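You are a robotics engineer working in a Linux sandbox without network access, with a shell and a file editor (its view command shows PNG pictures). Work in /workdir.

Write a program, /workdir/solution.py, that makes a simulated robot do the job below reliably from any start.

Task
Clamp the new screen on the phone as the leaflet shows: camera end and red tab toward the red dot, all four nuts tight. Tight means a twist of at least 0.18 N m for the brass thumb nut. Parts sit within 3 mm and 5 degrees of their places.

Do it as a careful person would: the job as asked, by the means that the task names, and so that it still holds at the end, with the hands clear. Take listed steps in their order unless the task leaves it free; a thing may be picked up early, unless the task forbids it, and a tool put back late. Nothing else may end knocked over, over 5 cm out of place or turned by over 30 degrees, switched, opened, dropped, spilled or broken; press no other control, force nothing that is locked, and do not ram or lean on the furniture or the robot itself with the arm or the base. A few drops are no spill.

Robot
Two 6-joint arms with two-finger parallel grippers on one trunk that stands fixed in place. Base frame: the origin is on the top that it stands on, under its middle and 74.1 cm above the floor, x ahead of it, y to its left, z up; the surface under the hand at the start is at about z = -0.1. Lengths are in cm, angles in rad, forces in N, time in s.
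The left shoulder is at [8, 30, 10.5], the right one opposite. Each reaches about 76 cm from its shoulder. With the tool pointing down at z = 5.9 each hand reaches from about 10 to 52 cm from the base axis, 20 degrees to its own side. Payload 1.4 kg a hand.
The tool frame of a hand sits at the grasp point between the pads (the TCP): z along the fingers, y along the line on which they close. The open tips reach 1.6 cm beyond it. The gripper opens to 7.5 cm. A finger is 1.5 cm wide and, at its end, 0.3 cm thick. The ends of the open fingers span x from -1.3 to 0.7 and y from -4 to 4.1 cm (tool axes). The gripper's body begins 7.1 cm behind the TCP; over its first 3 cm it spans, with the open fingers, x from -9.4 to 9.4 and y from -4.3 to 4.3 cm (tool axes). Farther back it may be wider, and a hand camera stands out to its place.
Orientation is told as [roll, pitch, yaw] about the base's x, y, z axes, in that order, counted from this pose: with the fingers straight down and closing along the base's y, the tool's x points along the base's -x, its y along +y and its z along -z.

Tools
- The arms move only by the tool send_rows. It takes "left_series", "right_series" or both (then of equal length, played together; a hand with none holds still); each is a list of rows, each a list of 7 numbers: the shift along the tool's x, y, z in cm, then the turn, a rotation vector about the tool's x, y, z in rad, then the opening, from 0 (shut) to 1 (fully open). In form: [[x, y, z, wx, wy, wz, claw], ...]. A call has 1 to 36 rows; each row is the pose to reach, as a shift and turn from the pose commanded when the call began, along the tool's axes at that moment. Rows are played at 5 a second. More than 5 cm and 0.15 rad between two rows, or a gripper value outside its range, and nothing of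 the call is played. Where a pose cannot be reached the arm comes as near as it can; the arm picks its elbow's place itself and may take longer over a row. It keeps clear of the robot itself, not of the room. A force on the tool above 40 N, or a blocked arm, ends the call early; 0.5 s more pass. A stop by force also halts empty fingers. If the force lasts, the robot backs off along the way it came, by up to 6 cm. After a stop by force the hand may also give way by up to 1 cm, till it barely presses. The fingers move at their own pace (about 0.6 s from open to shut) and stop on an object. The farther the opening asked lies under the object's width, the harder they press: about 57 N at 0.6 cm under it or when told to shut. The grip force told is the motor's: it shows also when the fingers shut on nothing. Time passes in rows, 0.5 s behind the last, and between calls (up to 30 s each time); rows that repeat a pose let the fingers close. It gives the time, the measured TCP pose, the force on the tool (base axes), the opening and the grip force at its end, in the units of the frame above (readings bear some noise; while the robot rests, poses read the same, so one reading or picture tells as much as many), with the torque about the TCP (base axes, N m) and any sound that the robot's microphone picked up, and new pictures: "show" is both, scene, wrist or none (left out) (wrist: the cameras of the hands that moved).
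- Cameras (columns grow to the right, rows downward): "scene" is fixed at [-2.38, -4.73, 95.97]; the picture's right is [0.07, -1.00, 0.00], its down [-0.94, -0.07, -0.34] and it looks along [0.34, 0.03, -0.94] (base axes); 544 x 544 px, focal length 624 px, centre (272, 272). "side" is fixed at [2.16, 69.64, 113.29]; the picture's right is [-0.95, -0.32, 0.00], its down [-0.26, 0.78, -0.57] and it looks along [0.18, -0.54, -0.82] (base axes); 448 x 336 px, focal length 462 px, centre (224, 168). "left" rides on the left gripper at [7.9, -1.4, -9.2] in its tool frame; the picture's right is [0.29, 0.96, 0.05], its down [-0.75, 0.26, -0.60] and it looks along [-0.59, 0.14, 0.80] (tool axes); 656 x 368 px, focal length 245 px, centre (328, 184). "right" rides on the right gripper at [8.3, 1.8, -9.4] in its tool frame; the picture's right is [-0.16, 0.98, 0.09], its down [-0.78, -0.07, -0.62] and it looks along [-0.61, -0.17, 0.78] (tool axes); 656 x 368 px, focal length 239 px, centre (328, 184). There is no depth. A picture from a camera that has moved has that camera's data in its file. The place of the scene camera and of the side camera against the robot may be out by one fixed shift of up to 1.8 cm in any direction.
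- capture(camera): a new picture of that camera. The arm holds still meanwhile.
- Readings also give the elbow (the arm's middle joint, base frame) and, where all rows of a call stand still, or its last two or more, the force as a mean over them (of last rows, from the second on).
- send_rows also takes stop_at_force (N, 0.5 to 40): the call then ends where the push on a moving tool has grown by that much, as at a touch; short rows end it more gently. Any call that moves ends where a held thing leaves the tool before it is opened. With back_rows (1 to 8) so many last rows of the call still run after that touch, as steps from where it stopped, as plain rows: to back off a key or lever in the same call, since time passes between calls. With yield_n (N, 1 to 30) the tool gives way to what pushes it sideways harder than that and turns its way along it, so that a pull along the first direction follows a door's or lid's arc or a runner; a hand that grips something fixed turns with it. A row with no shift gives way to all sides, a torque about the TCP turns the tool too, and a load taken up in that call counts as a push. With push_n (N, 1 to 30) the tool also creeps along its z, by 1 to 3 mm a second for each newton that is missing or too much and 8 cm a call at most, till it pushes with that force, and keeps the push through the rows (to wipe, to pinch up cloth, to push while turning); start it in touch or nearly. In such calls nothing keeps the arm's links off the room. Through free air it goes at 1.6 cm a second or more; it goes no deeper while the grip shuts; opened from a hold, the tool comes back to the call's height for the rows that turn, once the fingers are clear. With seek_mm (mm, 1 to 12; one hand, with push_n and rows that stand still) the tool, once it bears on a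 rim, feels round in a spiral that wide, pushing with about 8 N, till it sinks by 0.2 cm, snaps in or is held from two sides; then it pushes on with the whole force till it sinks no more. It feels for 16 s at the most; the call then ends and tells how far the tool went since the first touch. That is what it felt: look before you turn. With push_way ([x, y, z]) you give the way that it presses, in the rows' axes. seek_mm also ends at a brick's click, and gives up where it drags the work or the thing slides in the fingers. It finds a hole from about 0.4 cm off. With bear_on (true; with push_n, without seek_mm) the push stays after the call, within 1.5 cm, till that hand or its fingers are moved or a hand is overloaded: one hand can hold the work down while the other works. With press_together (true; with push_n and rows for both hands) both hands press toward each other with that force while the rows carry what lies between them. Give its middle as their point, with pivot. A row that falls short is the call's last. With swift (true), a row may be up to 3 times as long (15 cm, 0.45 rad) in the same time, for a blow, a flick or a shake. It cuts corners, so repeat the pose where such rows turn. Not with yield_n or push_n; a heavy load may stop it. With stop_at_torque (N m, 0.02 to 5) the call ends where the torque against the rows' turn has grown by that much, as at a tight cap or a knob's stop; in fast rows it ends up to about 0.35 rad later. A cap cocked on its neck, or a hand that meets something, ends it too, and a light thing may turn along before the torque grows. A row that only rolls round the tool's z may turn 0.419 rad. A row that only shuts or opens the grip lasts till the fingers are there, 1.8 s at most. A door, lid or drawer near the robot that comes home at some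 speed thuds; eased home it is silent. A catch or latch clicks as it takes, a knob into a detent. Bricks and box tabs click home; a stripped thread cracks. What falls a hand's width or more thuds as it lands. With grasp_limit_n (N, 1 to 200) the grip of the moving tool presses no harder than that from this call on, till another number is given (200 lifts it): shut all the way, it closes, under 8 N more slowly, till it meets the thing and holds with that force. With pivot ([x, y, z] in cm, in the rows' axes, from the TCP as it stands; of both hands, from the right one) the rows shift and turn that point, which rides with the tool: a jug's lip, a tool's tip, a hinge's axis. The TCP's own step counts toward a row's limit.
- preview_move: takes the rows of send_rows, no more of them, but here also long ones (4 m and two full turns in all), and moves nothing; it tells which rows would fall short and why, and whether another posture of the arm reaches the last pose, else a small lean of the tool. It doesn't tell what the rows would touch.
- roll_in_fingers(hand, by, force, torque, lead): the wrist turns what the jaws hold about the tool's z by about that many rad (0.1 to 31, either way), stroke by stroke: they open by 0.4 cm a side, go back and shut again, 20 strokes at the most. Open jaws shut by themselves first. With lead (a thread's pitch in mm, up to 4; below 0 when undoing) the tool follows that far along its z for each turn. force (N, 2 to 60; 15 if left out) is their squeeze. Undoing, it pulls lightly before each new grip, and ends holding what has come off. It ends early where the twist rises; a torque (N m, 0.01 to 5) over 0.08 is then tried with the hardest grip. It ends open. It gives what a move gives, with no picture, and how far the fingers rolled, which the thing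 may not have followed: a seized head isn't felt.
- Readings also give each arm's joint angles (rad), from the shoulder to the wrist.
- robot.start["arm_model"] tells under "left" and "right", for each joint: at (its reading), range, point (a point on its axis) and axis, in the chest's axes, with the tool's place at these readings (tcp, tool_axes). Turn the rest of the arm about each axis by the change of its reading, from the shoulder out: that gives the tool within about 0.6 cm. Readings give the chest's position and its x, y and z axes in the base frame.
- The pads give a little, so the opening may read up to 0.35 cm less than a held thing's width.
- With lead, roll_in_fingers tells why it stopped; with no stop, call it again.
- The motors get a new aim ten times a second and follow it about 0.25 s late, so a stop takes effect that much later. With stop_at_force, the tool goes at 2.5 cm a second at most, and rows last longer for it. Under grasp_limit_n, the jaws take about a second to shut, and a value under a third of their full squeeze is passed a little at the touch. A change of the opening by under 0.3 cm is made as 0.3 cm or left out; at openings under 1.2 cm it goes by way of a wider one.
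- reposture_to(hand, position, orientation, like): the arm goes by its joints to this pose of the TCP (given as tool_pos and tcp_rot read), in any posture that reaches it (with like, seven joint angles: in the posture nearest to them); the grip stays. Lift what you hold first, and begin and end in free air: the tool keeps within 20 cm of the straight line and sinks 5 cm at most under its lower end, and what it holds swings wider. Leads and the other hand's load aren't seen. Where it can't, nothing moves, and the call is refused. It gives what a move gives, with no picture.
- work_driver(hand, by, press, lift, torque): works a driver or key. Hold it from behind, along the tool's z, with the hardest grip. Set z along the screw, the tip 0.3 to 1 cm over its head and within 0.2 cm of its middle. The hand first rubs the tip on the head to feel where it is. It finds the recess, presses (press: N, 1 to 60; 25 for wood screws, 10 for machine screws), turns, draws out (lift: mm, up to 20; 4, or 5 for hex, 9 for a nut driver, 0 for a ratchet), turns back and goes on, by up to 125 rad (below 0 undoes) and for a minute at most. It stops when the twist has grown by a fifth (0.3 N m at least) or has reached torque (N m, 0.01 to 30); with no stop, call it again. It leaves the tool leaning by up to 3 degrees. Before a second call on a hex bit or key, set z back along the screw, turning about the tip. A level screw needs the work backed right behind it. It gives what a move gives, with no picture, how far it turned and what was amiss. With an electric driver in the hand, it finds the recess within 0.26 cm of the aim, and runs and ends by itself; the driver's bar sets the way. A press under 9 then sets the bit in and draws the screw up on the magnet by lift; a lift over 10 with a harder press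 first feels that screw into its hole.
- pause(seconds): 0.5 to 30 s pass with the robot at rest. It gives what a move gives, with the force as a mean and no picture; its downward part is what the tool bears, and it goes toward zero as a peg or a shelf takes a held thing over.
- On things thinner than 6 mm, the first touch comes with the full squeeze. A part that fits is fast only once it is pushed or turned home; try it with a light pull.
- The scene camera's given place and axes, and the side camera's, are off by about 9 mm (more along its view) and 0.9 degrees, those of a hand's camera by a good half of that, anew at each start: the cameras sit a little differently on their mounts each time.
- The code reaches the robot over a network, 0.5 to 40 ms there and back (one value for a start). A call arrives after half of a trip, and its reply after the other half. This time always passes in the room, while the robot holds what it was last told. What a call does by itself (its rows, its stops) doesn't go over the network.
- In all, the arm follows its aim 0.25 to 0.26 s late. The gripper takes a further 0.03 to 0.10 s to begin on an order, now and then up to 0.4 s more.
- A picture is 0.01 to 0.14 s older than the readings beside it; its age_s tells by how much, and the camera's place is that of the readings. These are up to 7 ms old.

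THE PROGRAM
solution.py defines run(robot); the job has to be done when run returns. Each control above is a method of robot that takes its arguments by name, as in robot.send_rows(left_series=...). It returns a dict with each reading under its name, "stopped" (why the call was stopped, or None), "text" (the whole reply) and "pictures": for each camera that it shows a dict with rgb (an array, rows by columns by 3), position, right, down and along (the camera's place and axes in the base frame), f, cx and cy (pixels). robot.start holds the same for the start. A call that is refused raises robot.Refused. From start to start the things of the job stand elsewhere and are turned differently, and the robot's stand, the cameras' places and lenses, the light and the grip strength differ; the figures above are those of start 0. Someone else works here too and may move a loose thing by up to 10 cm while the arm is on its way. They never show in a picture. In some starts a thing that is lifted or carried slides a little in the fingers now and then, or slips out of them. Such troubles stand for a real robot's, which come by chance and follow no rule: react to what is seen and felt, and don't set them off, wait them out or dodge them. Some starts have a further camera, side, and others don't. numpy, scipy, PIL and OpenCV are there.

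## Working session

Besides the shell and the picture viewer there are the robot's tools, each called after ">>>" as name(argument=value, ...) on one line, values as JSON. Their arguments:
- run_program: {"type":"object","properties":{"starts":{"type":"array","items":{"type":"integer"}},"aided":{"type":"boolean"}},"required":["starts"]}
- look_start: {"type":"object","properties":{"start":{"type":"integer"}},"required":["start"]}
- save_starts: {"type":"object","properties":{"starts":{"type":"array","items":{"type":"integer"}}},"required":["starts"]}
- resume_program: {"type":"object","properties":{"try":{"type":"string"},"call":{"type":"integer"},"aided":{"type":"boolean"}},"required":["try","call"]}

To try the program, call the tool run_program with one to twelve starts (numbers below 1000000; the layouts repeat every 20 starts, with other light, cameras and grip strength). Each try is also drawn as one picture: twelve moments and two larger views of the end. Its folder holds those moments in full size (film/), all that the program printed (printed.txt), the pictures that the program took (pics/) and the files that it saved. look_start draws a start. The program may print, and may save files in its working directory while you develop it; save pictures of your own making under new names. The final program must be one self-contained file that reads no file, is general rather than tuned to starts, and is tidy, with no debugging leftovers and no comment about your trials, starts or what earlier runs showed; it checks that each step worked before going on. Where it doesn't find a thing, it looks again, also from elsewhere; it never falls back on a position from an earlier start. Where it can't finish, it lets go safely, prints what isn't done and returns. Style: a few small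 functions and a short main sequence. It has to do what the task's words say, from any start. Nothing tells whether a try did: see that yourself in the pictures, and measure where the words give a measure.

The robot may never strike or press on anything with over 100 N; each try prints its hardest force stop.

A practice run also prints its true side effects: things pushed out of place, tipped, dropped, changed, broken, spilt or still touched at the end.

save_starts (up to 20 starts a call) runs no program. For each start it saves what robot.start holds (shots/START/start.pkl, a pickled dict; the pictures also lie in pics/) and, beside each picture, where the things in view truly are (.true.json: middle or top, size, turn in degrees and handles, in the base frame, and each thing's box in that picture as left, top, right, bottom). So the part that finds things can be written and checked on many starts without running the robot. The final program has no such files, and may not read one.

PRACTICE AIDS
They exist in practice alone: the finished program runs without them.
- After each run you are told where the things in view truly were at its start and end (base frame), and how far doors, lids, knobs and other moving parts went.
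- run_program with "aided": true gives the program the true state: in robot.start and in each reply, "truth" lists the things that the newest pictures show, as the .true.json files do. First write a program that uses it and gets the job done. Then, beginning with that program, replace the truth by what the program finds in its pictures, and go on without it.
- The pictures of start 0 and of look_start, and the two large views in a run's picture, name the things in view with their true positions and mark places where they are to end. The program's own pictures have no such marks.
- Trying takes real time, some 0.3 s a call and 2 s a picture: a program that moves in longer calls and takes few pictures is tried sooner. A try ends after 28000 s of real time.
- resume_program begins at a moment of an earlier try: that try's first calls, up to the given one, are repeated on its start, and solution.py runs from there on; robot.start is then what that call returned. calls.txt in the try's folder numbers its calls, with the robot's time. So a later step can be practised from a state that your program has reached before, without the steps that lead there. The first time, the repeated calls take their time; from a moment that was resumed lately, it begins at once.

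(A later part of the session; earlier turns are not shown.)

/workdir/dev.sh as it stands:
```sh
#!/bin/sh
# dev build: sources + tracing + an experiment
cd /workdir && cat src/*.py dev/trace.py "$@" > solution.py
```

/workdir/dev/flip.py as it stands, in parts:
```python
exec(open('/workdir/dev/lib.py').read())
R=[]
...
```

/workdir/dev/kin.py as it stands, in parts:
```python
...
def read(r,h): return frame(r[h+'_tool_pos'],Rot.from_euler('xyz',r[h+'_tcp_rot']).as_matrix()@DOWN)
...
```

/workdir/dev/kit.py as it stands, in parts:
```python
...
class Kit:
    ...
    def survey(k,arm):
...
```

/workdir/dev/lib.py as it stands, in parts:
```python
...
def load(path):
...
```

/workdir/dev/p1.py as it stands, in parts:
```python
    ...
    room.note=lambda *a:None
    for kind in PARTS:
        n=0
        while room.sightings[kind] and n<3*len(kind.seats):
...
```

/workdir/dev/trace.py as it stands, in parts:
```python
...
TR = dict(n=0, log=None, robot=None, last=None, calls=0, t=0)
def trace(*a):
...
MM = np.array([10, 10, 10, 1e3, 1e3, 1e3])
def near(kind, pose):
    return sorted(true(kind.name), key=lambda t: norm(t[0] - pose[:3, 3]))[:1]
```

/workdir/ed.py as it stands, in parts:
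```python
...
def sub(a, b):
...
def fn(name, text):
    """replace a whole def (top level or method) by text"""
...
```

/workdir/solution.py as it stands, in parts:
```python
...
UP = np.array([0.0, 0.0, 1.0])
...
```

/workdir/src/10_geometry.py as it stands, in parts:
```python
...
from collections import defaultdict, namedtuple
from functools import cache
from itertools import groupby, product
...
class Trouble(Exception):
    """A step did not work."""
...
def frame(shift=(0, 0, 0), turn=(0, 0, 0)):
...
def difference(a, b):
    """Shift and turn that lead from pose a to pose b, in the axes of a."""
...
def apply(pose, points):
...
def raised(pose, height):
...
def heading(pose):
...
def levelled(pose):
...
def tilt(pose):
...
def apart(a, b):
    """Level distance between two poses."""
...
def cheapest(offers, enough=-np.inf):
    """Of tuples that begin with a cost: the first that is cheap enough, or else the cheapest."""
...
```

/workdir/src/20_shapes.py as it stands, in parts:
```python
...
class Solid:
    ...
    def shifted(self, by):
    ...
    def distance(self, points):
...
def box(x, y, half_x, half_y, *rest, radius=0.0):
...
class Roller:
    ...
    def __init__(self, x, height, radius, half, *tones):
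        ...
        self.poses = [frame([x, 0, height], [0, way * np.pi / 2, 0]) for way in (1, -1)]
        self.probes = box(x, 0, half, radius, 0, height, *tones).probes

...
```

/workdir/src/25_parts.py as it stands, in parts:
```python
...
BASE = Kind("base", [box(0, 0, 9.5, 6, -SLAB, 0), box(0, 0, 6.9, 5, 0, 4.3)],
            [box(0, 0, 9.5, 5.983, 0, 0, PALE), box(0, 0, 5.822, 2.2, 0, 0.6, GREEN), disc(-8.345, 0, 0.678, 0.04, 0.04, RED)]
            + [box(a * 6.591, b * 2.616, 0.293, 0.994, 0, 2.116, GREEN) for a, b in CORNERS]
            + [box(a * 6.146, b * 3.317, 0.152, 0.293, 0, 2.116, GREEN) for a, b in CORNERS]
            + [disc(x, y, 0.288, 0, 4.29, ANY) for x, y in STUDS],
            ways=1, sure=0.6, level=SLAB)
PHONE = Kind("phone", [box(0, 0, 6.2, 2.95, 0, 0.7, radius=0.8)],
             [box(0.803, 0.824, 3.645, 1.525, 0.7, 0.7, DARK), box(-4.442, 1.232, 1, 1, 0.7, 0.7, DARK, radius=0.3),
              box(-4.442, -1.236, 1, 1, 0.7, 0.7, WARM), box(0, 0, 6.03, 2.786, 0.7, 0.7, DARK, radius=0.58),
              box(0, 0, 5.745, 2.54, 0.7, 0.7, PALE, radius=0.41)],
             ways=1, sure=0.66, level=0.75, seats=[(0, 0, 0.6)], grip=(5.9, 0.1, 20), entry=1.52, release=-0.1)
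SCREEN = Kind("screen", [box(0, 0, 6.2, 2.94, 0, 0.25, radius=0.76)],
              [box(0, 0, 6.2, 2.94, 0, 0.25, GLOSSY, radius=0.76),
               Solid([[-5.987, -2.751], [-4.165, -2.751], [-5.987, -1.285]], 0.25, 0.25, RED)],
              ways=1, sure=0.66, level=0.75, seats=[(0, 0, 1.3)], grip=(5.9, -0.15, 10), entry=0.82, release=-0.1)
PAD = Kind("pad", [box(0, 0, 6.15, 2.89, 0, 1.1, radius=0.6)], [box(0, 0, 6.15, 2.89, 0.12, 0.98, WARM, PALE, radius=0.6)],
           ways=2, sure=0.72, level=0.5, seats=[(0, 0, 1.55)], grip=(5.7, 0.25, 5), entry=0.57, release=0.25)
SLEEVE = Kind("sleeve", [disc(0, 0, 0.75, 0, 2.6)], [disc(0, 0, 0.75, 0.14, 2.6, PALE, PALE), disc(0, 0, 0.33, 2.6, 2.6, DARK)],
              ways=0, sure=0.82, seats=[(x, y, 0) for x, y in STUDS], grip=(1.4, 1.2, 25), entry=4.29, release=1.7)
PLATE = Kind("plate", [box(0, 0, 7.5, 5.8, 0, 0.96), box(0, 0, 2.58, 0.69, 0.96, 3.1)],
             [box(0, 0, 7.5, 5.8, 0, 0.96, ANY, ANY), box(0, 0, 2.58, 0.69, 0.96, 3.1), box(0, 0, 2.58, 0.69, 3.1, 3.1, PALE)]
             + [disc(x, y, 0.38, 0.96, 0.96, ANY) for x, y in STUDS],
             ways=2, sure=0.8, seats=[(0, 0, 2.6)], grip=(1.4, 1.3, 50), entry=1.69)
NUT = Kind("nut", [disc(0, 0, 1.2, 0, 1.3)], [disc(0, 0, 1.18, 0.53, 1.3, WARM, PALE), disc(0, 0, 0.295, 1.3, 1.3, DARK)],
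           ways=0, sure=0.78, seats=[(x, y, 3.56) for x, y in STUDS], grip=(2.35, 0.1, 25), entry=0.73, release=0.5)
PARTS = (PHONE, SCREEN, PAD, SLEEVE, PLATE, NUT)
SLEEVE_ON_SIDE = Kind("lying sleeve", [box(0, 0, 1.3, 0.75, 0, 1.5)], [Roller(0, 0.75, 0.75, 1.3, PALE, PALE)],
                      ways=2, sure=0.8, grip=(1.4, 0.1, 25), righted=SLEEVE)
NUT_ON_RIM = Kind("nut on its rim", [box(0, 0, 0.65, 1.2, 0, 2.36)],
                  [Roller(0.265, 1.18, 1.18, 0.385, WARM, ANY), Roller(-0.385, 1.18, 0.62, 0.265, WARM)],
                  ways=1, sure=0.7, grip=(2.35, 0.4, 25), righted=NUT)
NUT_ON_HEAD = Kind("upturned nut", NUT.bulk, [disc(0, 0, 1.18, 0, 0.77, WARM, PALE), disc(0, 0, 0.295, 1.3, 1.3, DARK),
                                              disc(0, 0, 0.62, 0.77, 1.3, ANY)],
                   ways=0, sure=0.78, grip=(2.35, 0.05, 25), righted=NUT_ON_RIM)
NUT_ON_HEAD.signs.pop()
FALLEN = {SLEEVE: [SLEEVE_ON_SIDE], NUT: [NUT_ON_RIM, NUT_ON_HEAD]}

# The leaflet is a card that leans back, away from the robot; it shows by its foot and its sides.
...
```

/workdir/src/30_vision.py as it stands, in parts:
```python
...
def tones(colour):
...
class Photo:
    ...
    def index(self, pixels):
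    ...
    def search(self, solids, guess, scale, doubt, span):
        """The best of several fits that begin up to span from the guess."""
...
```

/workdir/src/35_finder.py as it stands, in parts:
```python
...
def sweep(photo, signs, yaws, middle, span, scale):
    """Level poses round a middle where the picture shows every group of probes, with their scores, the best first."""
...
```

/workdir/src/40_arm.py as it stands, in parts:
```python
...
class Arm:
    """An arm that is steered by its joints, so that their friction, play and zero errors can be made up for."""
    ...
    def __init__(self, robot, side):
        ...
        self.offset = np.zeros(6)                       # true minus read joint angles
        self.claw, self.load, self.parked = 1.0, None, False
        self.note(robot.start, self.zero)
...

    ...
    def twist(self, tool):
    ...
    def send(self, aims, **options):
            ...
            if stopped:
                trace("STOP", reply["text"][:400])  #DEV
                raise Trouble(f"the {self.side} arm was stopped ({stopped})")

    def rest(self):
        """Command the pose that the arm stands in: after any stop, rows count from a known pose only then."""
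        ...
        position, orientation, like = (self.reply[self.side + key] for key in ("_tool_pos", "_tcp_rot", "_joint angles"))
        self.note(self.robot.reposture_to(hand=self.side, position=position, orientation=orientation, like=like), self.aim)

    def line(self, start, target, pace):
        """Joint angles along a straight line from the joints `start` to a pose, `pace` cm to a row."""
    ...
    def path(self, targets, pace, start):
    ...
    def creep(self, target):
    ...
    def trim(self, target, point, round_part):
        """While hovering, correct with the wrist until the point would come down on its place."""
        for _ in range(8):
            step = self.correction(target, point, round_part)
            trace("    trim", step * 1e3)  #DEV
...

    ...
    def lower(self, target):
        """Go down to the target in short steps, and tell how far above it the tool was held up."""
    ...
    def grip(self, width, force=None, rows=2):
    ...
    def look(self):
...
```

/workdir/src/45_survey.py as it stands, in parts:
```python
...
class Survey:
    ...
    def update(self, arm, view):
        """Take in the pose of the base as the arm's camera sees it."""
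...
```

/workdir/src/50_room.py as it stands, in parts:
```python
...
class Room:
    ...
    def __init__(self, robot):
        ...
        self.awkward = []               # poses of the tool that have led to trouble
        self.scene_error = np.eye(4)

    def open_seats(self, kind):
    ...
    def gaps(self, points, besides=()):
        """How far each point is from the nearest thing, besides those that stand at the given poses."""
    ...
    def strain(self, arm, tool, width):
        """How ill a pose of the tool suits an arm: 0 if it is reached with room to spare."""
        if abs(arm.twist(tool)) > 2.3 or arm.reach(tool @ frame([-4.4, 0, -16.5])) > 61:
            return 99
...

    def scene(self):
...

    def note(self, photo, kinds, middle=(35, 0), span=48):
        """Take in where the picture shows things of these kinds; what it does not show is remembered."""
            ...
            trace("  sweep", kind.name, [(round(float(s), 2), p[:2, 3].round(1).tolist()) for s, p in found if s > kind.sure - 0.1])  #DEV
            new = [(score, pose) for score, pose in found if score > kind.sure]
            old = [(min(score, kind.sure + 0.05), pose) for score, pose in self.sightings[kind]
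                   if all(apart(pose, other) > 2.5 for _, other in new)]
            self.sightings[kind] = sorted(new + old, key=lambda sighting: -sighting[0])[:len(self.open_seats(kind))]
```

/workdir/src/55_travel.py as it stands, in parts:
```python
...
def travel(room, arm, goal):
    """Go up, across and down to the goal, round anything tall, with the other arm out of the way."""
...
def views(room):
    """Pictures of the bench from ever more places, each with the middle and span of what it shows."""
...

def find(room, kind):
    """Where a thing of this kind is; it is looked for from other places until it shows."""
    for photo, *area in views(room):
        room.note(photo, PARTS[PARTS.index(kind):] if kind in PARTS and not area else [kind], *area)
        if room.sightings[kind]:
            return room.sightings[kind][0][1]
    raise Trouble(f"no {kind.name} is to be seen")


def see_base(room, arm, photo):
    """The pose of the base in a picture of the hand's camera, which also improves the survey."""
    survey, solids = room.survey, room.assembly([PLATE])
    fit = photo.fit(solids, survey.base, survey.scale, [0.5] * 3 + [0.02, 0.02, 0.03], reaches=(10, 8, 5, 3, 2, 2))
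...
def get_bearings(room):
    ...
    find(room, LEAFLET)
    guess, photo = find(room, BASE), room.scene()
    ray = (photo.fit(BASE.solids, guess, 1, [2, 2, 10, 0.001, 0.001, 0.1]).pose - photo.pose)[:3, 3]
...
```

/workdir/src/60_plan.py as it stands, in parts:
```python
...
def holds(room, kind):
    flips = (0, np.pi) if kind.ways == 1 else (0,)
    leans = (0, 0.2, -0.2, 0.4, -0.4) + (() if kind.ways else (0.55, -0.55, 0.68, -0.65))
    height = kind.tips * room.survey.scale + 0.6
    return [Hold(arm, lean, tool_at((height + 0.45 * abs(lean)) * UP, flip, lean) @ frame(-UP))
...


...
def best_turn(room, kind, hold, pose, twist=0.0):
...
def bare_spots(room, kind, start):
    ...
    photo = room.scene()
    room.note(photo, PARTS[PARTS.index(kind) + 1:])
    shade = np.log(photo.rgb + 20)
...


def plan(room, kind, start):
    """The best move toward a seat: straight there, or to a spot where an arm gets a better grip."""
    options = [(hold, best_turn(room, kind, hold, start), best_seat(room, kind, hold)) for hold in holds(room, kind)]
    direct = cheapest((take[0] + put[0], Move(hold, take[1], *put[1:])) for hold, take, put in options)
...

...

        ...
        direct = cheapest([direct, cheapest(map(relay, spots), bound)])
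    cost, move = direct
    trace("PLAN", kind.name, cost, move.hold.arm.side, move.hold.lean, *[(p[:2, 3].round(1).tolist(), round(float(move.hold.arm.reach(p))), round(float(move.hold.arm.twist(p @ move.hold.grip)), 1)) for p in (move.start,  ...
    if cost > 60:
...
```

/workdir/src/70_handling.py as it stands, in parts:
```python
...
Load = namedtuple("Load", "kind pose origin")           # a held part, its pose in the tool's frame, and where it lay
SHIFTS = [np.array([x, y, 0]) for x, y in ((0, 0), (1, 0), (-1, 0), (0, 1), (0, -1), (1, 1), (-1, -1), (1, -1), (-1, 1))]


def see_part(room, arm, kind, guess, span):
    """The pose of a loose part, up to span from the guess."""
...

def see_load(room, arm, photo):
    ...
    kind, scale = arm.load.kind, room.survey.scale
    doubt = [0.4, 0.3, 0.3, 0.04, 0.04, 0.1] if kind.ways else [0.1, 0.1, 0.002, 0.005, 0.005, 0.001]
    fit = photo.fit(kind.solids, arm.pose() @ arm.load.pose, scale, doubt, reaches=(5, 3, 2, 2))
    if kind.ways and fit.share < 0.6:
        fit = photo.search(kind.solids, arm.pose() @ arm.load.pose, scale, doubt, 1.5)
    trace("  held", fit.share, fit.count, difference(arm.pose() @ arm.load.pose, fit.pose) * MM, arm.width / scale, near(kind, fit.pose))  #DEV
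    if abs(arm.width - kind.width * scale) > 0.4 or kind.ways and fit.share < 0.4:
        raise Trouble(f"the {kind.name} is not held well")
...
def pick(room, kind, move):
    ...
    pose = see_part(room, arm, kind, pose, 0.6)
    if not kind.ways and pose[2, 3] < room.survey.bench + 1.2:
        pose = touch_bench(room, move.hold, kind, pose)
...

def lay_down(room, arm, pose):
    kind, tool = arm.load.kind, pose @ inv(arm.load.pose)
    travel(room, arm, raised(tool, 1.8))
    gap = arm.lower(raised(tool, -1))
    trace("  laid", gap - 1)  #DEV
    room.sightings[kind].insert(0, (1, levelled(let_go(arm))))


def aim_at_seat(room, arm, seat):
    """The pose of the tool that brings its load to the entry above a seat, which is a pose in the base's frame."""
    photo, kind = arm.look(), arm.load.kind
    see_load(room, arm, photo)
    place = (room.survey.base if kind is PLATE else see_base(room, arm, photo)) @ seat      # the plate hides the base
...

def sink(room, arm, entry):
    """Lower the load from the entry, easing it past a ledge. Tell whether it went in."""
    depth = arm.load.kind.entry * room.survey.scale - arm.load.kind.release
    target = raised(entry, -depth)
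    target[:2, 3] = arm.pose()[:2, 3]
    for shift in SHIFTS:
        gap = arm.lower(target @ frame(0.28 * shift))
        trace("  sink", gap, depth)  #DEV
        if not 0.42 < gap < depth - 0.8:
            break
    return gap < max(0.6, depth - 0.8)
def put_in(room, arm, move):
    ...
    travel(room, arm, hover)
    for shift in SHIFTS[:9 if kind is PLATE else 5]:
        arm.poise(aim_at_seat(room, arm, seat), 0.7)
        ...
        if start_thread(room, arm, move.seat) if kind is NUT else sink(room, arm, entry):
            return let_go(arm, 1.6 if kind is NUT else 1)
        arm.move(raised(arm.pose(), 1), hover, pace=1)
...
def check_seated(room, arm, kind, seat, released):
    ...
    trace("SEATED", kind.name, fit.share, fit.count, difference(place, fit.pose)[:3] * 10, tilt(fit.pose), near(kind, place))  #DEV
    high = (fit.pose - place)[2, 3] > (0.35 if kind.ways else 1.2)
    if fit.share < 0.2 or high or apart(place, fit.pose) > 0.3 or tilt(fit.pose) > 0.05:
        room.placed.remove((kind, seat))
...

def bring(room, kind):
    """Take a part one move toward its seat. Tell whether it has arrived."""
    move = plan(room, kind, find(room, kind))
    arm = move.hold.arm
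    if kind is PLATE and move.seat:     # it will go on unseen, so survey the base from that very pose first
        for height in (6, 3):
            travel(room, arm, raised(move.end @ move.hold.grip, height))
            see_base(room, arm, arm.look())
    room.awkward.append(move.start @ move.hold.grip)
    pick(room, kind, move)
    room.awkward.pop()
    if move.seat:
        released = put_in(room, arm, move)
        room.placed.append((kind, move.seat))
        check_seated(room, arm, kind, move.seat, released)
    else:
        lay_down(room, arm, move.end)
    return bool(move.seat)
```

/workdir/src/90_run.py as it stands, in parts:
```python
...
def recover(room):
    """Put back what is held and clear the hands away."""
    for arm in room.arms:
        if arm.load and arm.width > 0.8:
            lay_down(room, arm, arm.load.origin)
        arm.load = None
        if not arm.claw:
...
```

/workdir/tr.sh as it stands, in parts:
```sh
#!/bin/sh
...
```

```bash
cd /workdir && cat > /tmp/e.py <<'E'
import sys; sys.path.insert(0,'/workdir')
from ed import *
sub("self.probes = box(x, 0, half, radius, 0, height, *tones).probes","self.tone, self.probes = tones[0], box(x, 0, half, radius, 0, height, *tones).probes")
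E
python3 /tmp/e.py; time python3 dev/flip.py 026 027
```

```text
124
(True, 0.39, 0.7, 33, 82, 0.43, 0.550000011920929, '027_start51/695')
(True, 0.44, 0.69, 36, 81, 0.38, -0.1899999976158142, '027_start51/697')
(False, 0.37, 0.44, 29, 54, 0.37, 0.1599999964237213, '026_start0/332')
(True, 0.7, 0.75, 52, 84, 0.8, -0.8700000047683716, '027_start51/394')
(True, 0.6, 0.65, 51, 77, 0.63, -1.2999999523162842, '027_start51/396')
(False, 0.45, 0.38, 37, 40, 0.52, 1.159999966621399, '026_start0/398')
(False, 0.54, 0.29, 43, 35, 0.46, 3.0999999046325684, '026_start0/461')
(False, 0.53, 0.26, 39, 30, 0.42, 2.1700000762939453, '027_start45/386')
(False, 0.48, 0.2, 37, 23, 0.48, 2.869999885559082, '027_start45/318')
(False, 0.58, 0.26, 42, 31, 0.44, 2.369999885559082, '027_start45/384')
(False, 0.72, 0.39, 54, 46, 0.63, 2.9000000953674316, '027_start45/441')
(False, 0.65, 0.32, 50, 39, 0.52, 2.880000114440918, '027_start51/560')

(True, 0.6, 0.65, 51, 77, 0.63, -1.2999999523162842, '027_start51/396')
(True, 0.7, 0.75, 52, 84, 0.8, -0.8700000047683716, '027_start51/394')
(False, 0.72, 0.32, 53, 49, 0.48, -0.6800000071525574, '026_start0/437')
(True, 0.44, 0.69, 36, 81, 0.38, -0.1899999976158142, '027_start51/697')
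(False, 0.37, 0.44, 29, 54, 0.37, 0.1599999964237213, '026_start0/332')
(True, 0.39, 0.7, 33, 82, 0.43, 0.550000011920929, '027_start51/695')
(False, 0.45, 0.38, 37, 40, 0.52, 1.159999966621399, '026_start0/398')
(False, 0.81, 0.39, 62, 44, 0.77, 1.3899999856948853, '026_start0/297')
(False, 0.87, 0.33, 64, 38, 0.81, 1.6799999475479126, '026_start0/402')
(False, 0.85, 0.37, 63, 42, 0.81, 1.75, '027_start57/389')
(False, 0.82, 0.41, 60, 46, 0.78, 1.840000033378601, '026_start4/311')
(False, 0.74, 0.2, 54, 25, 0.65, 1.8700000047683716, '027_start46/503')
real	0m37.630s
user	0m31.830s
sys	0m0.243s
```

```bash
cd /workdir && cat > /tmp/e.py <<'E'
import sys; sys.path.insert(0,'/workdir')
from ed import *
sub('''NUT_ON_HEAD.signs.pop()
FALLEN = {SLEEVE: [SLEEVE_ON_SIDE], NUT: [NUT_ON_RIM, NUT_ON_HEAD]}
''','''NUT_ON_HEAD.signs = NUT_ON_HEAD.signs[:2]
FALLEN = {SLEEVE: [SLEEVE_ON_SIDE], NUT: [NUT_ON_RIM, NUT_ON_HEAD]}


def states(kind):
    """All the ways in which such a part may lie, the upright one first."""
    return states(kind.righted) if kind.righted else [kind, *FALLEN.get(kind, [])]

''')
sub('''        self.scene_error = np.eye(4)
''','''        self.mistaken = []              # poses where a part was sighted and not found
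        self.scene_error = np.eye(4)
''')
sub('''        if abs(arm.twist(tool)) > 2.3 or''','''        if abs(arm.twist(tool)) > 2.3 or tool[2, 2] > -0.75 or''')
sub('''    def note(self, photo, kinds''','''    def resting(self, photo, pose):
        """A pose on the bench, moved along its line of sight onto the base if that is in the way."""
        ray = (photo.pose - pose)[:3, 3]
        steps = np.outer(np.arange(6, 0, -0.1), ray / ray[2])
        points = apply(inv(self.survey.base), pose[:3, 3] + steps) / self.survey.scale
        solids = BASE.bulk[:1] + [kind.bulk[0].shifted(seat) for kind, seat in self.placed if kind.ways]
        hits = steps[np.min([solid.distance(points) for solid in solids], axis=0) < 0]
        return frame(hits[0]) @ pose if len(hits) else pose

    def note(self, photo, kinds''')
sub('''            new = [(score, pose) for score, pose in found if score > kind.sure]
            old = [(min(score, kind.sure + 0.05), pose) for score, pose in self.sightings[kind]
                   if all(apart(pose, other) > 2.5 for _, other in new)]
''','''            new = [(score, self.resting(photo, pose)) for score, pose in found
                   if score > kind.sure + 0.08 * sum(apart(pose, other) < 2.5 for other in self.mistaken)]
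            old = [(2 if apart(pose, self.survey.base) < 7.5 else kind.sure + 0.05, pose) for _, pose in self.sightings[kind]
                   if all(apart(pose, other) > 2.5 for _, other in new)]
''')
fn('find','''
def find(room, kind):
    """How a thing of this kind lies, and where; it is looked for from other places until it shows."""
    for count, (photo, *area) in enumerate(views(room)):
        room.note(photo, PARTS[PARTS.index(kind):] if kind in PARTS and not area else [kind], *area)
        if count and not any(room.sightings[state] for state in states(kind)):
            room.note(photo, states(kind)[1:], *area)
        for state in states(kind)[::-1]:
            if room.sightings[state]:
                return state, room.sightings[state][0][1]
    raise Trouble(f"no {kind.name} is to be seen")
''')
sub("guess, photo = find(room, BASE), room.scene()","guess, photo = find(room, BASE)[1], room.scene()")
sub('''    flips = (0, np.pi) if kind.ways == 1 else (0,)
    leans = (0, 0.2, -0.2, 0.4, -0.4) + (() if kind.ways else (0.55, -0.55, 0.68, -0.65))
''','''    flips = (0, np.pi) if kind.ways == 1 or kind.righted else (0,)
    leans = (0, 0.2, -0.2, 0.4, -0.4) + ((0.55, -0.55, 0.68, -0.65) if kind.small else ())
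''')
sub("room.note(photo, PARTS[PARTS.index(kind) + 1:])","room.note(photo, PARTS[PARTS.index(states(kind)[0]) + 1:])")
open('/workdir/src/60_plan.py','a').write('''def plan_righting(room, kind, start):
    """The best move that tips a fallen part most of a quarter turn, or else lays it where that can be done."""
    heights = np.outer([kind.righted.height, -kind.height], UP) * room.survey.scale / 2
    tip = frame(heights[0], [0, -1.33, 0]) @ frame(heights[1])
    takers = sorted(((*best_turn(room, kind, hold, start), hold) for hold in holds(room, kind)), key=lambda taker: taker[0])
    ways = [(*taker, tip) for taker in takers if taker[0] < 30 and abs(taker[2].lean) > 0.6] + [(*takers[0], np.eye(4))]

    def offers(spot):
        for cost, turned, hold, turn in ways:
            more, end = best_turn(room, states(kind)[0], hold._replace(grip=turn @ hold.grip), spot)
            yield cost + more + 25 * (turn is not tip), Move(hold, turned, end @ turn, None)

    spots = sorted(bare_spots(room, states(kind)[0], start),
                   key=lambda spot: apart(spot, start) - 5 * min(10, room.gaps(spot[None, :3, 3])[0]))
    return cheapest((cheapest(offers(spot)) for spot in spots[:25]), ways[0][0] + 8)


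''')
s=open('/workdir/src/60_plan.py').read()
a=s.index("    cost, move = direct\n");b=s.index("def plan_righting")
tail=s[a:b].replace("    cost, move = direct\n","def plan(room, kind, start):\n    cost, move = (plan_righting if kind.righted else plan_seating)(room, kind, start)\n")
s=s[:a].replace("def plan(room","def plan_seating(room")+"    return direct\n\n\n"+s[b:]+tail
open('/workdir/src/60_plan.py','w').write(s)
fn('see_part','''
def fit_loose(photo, kind, guess, scale, span):
    doubt = [1, 1, 0.15 if kind.small else 1, 0.02, 0.02, 0.1 if kind.ways else 0.001]
    fit = photo.search(kind.solids, guess, scale, doubt, span)
    if not kind.small and fit.share < 0.75:     # it may lean on something
        leaning = [photo.fit(kind.solids, pose, scale, [2, 2, 2, 0.3, 0.3, 0.2], reaches=(30, 20, 14, 10, 8, 5, 3, 2, 2))
                   for pose in (fit.pose, guess, raised(guess, 2))]
        fit = max(fit, *leaning, key=lambda fit: fit.share)
    return fit


def see_part(room, arm, kind, guess, span):
    """The pose of a loose part, up to span from the guess."""
    photo, scale, fits = arm.look(), room.survey.scale, {}
    for state in states(kind):
        start = guess if state is kind or not state.ways else sweep(photo, state.signs, state.yaws, guess[:3, 3], 3, scale)[0][1]
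        fits[state] = fit_loose(photo, state, start, scale, span)
    state = max(fits, key=lambda state: fits[state].share + 0.1 * (state is NUT_ON_HEAD))
    fit, (_, sighted) = fits[state], room.sightings[kind].pop(0)
    trace("  see", kind.name, fit.share, fit.count, [round(float(f.share), 2) for f in fits.values()], difference(guess, fit.pose) * MM, near(kind, guess))  #DEV
    if fit.share < 0.42:
        room.mistaken.append(sighted)
        raise Trouble(f"the {kind.name} is not where it was")
    room.sightings[state].insert(0, (1, levelled(fit.pose) if kind.small else fit.pose))
    if state is not kind:
        raise Trouble(f"the {kind.name} lies on another face")
    return room.sightings[kind][0][1]
''')
sub('''[0.4, 0.3, 0.3, 0.04, 0.04, 0.1] if kind.ways else [0.1, 0.1, 0.002, 0.005, 0.005, 0.001]''','''[0.1, 0.1, 0.002, 0.005, 0.005, 0.001] if kind.small else [0.4, 0.3, 0.3, 0.04, 0.04, 0.1]''')
sub('''    if kind.ways and fit.share < 0.6:
        fit = photo.search(kind.solids, arm.pose() @ arm.load.pose, scale, doubt, 1.5)''','''    if not kind.small and fit.share < 0.6:
        fit = fit_loose(photo, kind, arm.pose() @ arm.load.pose, scale, 1.5)''')
sub("> 0.4 or kind.ways and fit.share < 0.4:","> 0.4 or not kind.small and fit.share < 0.4:")
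sub("    if not kind.ways and pose[2, 3] < room.survey.bench + 1.2:","    if kind.small and pose[2, 3] < room.survey.bench + 1.2:")
fn('let_go','''
def let_go(arm, sway=()):
    """Open the fingers a little, sway them aside by these amounts and draw them up. Tell where the part was."""
    tool, load, arm.load = arm.pose(), arm.load, None
    arm.grip(arm.width + (1.6 if load.kind is NUT else 1), rows=3)
    for aside in sway:
        arm.creep(tool @ frame([0, aside, 0]))
    arm.move(raised(arm.pose(), 4), pace=1)
    return tool @ load.pose
''')
fn('sink','''
def sink(room, arm, entry):
    """Lower the load from the entry. Tell whether it went in."""
    depth = arm.load.kind.entry * room.survey.scale - arm.load.kind.release
    target = raised(entry, -depth)
    target[:2, 3] = arm.pose()[:2, 3]
    gap = arm.lower(target)
    trace("  sink", gap, depth)  #DEV
    return gap < max(0.6, depth - 0.8)
''')
sub("SHIFTS[:9 if kind is PLATE else 5]","SHIFTS[:{PLATE: 9, NUT: 1}.get(kind, 4)]")
sub("return let_go(arm, 1.6 if kind is NUT else 1)","return let_go(arm, SWAY if kind is SLEEVE else ())")
sub('''(1, -1), (-1, 1))]
''','''(1, -1), (-1, 1))]
SWAY = (0.65, -0.65, 0.65, -0.65, 0)                    # shakes a sleeve off the ledge where its stud's thread ends
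''')
sub('''    high = (fit.pose - place)[2, 3] > (0.35 if kind.ways else 1.2)
    if fit.share < 0.2 or high or apart(place, fit.pose) > 0.3 or tilt(fit.pose) > 0.05:''','''    off = max((fit.pose - place)[2, 3] - 0.05, apart(place, fit.pose), 6 * tilt(fit.pose))
    if fit.share < 0.2 or off > (1.2 if kind.small else 0.3):''')
fn('bring','''
def bring(room, kind):
    """Take a part one move toward its seat. Tell whether it has arrived."""
    kind, pose = find(room, kind)
    move = plan(room, kind, pose)
    arm = move.hold.arm
    if kind is PLATE and move.seat:     # it will go on unseen, so survey the base from that very pose first
        for height in (6, 3):
            travel(room, arm, raised(move.end @ move.hold.grip, height))
            see_base(room, arm, arm.look())
    room.awkward.append(move.start @ move.hold.grip)
    pick(room, kind, move)
    room.awkward[-1], room.mistaken = move.end @ move.hold.grip, []
    if move.seat:
        released = put_in(room, arm, move)
        room.placed.append((kind, move.seat))
        check_seated(room, arm, kind, move.seat, released)
    else:
        lay_down(room, arm, move.end)
    room.awkward.pop()
    return bool(move.seat)
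''')
fn('lay_down','''
def lay_down(room, arm, pose):
    kind, tool = arm.load.kind, pose @ inv(arm.load.pose)
    travel(room, arm, raised(tool, 1.8))
    gap = arm.lower(raised(tool, -1))
    trace("  laid", gap - 1)  #DEV
    pose = let_go(arm)
    if kind.righted and tilt(pose) > 1:
        middle = apply(pose, kind.height / 2 * UP)
        kind, pose = kind.righted, frame([*middle[:2], room.survey.bench], heading(pose) * UP)
    room.sightings[kind].insert(0, (1, levelled(pose)))
''')
sub('''                trace("STOP", reply["text"][:400])  #DEV
''','''                self.load = None if "left the tool" in stopped else self.load
                self.adrift = True
''')
sub("self.claw, self.load, self.parked = 1.0, None, False","self.claw, self.load, self.parked, self.adrift = 1.0, None, False, False")
sub('''like=like), self.aim)
''','''like=like), self.aim)
        self.adrift = False
''')
sub('''clear the hands away."""
''','''clear the hands away."""
    if any(arm.adrift for arm in room.arms):
        for arm in room.arms:
            arm.rest()
''')
sub("for _ in range(8):\n        try:","for _ in range(14):\n        try:")
E
python3 /tmp/e.py; sed -i 's/sorted(true(kind.name)/sorted(true(states(kind)[0].name)/' dev/trace.py; grep -rn "rest()" old/ 2>/dev/null | head; ./tr.sh 026_start4 '.' 140 | awk -F'[][ ]' '$2>=58 && $2<=62'; sed -n '56,64p' runs/026_start4/calls.txt | cut -c1-200
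```

```text
[58 91s] mv l [18.35 11.92 5.63] lag [0 0 0 0 0 0] F [-0.3, -0.1, 0.0] w 3.72 0.1 [('stopped', 'stopped in row 13 (left hand): the held thin
[58 91s] STOP t: 91.3
[59 91s] TROUBLE the left arm was stopped (stopped in row 13 (left hand): the held thing left the tool; the commanded pose is now the measur
[60 95s] mv l [26.65 33.79 3.93] lag [-10 10 13 -13 -4 -23] F [0.4, 0.2, 2.0] w 0.0 23.5 
[61 96s] mv l [26.73 34.03 3.55] lag [-14 11 14 -9 -14 -22] F [0.1, -0.1, 1.3] w 0.0 23.2 
[62 97s] mv l [26.6 34.08 3.04] lag [-14 9 14 -9 -16 -14] F [0.0, -1.0, 3.1] w 0.0 23.8 
56 87.2 s send_rows
57 87.2 s capture
58 91.3 s send_rows
59 91.9 s reposture_to
60 95.3 s send_rows
61 96.4 s send_rows
62 97.3 s send_rows
63 98.2 s send_rows
64 99.2 s send_rows
```

```bash
cd /workdir && cat > /tmp/e.py <<'E'
import sys; sys.path.insert(0,'/workdir')
from ed import *
sub('''        self.note(self.robot.reposture_to(hand=self.side, position=position, orientation=orientation, like=like), self.aim)
''','''        with suppress(self.robot.Refused):
            self.note(self.robot.reposture_to(hand=self.side, position=position, orientation=orientation, like=like), self.aim)
''')
sub("from functools import cache","from contextlib import suppress\nfrom functools import cache")
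E
python3 /tmp/e.py
cat > dev/drops.py <<'E'
TR.update(skip=True, cap=1700)
LEFT = {PHONE: 1, SCREEN: 1, PAD: 1, SLEEVE: 2, PLATE: 1, NUT: 2}
import sys
_send = Arm.send
def send(self, aims, **o):
    if 'rng' not in TR:
        TR['rng'] = np.random.default_rng(int(self.robot.start['pictures']['scene']['rgb'].sum()))
        for k in (PHONE, SCREEN, PAD, PLATE): LEFT[k] = int(TR['rng'].random() < BIG)
    if self.load and LEFT.get(self.load.kind) and sys._getframe(2).f_code.co_name == 'travel' and sys._getframe(3).f_code.co_name == 'put_in':
        LEFT[self.load.kind] -= 1
        aims = aims[:TR['rng'].integers(2, len(aims) - 1)]
        _send(self, aims)
        self.claw = min(1, (self.width + 1.2) / 7.5)
        _send(self, aims[-1:] * 2)
        self.load, self.adrift = None, True
        raise Trouble('DROP left the tool')
    _send(self, aims, **o)
Arm.send = send
BIG = 0
E
cat > dev/p2.py <<'E'
src=open('/workdir/dev/p1.py').read()
exec(src[:src.index('    for kind in PARTS:\n        n=0')]+'''
    rng=np.random.default_rng(i)
    for k in PARTS[:3]: room.sightings[k]=[]
    for t in range(8):
        kind=(SLEEVE_ON_SIDE,NUT_ON_RIM,NUT_ON_HEAD)[t%3]
        while 1:
            p=frame([rng.uniform(14,46),rng.uniform(-36,20),room.survey.bench],rng.uniform(0,7)*UP)
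            if room.gaps(p[None,:3,3])[0]>1.5: break
        OUT=[];t0=time.time();xy=p[:2,3].round()
        for n in range(5):
            try: m=plan(room,kind,p)
            except Trouble as e: OUT.append('FAIL');break
            if tilt(m.end)>1: kind=kind.righted;OUT[-1]+=' TIP'
            p=frame([*m.end[:2,3],room.survey.bench],heading(m.end)*UP)
            if not kind.righted: break
        print(i,xy,f'{time.time()-t0:.0f}s',' | '.join(OUT),flush=True)
''')
E
(python3 dev/p2.py 2 3 > /tmp/o1 2>&1 & python3 dev/p1.py 6 8 10 12 15 > /tmp/o2 2>&1; wait); cat /tmp/o1 /tmp/o2
```

```text
2 [ 22. -19.] 1s ly9R-0.65 r20/-1.1>[12.8, -8.2]r23/0.5 TIP
2 [17. -2.] 0s nu14R0.68 r30/0.8>[11.9, -8.5]r22/-1.6 TIP
2 [ 20. -33.] 2s up9R-0.65 r14/0.2>[25.6, -24.3]r20/-0.8 TIP | nu9R-0.65 r20/-0.7>[26.1, -24.5]r21/-0.8 TIP
2 [35. -5.] 1s ly14L0.68 r45/-1.2>[31.8, -8.8]r47/-1.9 TIP
2 [28.  1.] 1s nu14L0.68 r36/0.7>[29.2, -8.7]r45/-1.9 TIP
2 [34. 18.] 6s up22L-0.65 r31/0.8>[25.4, 33.5]r20/0.7 TIP | nu26L r20/0.7>[13.0, 0.0]r31/-0.2 | nu12R0.68 r31/0.3>[11.8, -8.6]r22/-1.5 TIP
2 [ 27. -26.] 1s ly9R-0.65 r21/-0.9>[25.7, -24.3]r21/-0.7 TIP
2 [ 36. -30.] 8s nu25R r30/0.7>[31.0, -21.0]r27/-0.0 | nu25R r27/-0.0>[31.0, -21.0]r27/-0.0 | nu25R r27/-0.0>[31.0, -21.0]r27/-0.0 | nu25R r27/-0.0>[31.0, -21.0]r27/-0.0 | nu25R r27/-0.0>[31.0, -21.0]r27/-0.0
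3 [ 17. -23.] 1s ly10R0.68 r13/-1.3>[21.2, -27.1]r15/-0.1 TIP
3 [ 33. -31.] 1s nu9R0.68 r27/-0.1>[34.1, -31.8]r28/-1.6 TIP
3 [ 29. -27.] 2s up9R-0.65 r24/-0.9>[28.6, -30.2]r23/-0.4 TIP | nu10R-0.65 r23/-0.3>[29.2, -30.4]r23/-0.4 TIP
3 [ 18. -14.] 2s ly14L0.68 r46/-1.4>[12.2, -9.1]r40/1.5 TIP
3 [28. -3.] 1s nu19R0.68 r35/1.2>[20.8, -27.1]r15/-0.1 TIP
3 [ 45. -20.] 7s up10R-0.65 r40/-1.6>[46.7, -17.9]r42/-0.1 TIP | nu28R0.2 r42/-0.1>[34.0, -33.0]r28/-0.1 | nu25R r28/-0.1>[34.0, -33.0]r28/-0.1 | nu25R r28/-0.1>[34.0, -33.0]r28/-0.1 | nu25R r28/-0.1>[34.0, -33.0]r28/-0.1
3 [ 36. -20.] 1s ly27R0.68 r32/-0.3>[27.4, -26.5]r22/-0.9 TIP
3 [ 45. -19.] 0s nu11R0.68 r41/-1.2>[45.7, -16.8]r42/-1.6 TIP
6 37s [[33, 33], [33, 12], [33, 6], [33, 33]] sc7L-0.2 r27/-0.2>r35/2.2 | sl14R0.68 r50/1.1>[34.0, -30.0]r28/-0.0 | nu6R r23/0.0>[22.0, -12.0]r24/-0.9
8 27s [[33, 33], [1, 33], [9, 33], [33, 33]] nu13R-0.55 r10/-0.2>[28.0, -33.0]r22/0.3
10 11s [[4, 33], [33, 33], [33, 33], [33, 33]] sc7L r25/0.2>[16.0, 12.0]r21/2.0 | sl8R r10/-0.8>r25/1.5
12 16s [[1, 33], [33, 33], [33, 33], [3, 34]] ph7L r24/0.2>[25.0, 9.0]r28/0.1 | sc7L r23/-0.2>[22.0, 6.0]r29/0.9 | nu14R-0.2 r10/-1.1>[25.0, -24.0]r20/-0.3
15 11s [[33, 33], [33, 33], [33, 33], [33, 33]] sl6R r10/-0.9>r38/1.3 | nu11R r38/-1.2>r35/1.8
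```

```bash
cd /workdir && cat > /tmp/e.py <<'E'
import sys; sys.path.insert(0,'/workdir')
from ed import *
sub("hold._replace(grip=turn @ hold.grip), spot)","hold._replace(grip=turn @ hold.grip), spot, 1.4 * (turn is not tip))")
E
python3 /tmp/e.py; (python3 dev/p2.py 2 3 > /tmp/o1 2>&1 & python3 dev/p2.py 5 7 > /tmp/o2 2>&1; wait); cat /tmp/o1 /tmp/o2 | grep -v 'TIP$'; ./dev.sh dev/drops.py; python3 -c "import solution"
```

```text
(no output)
```

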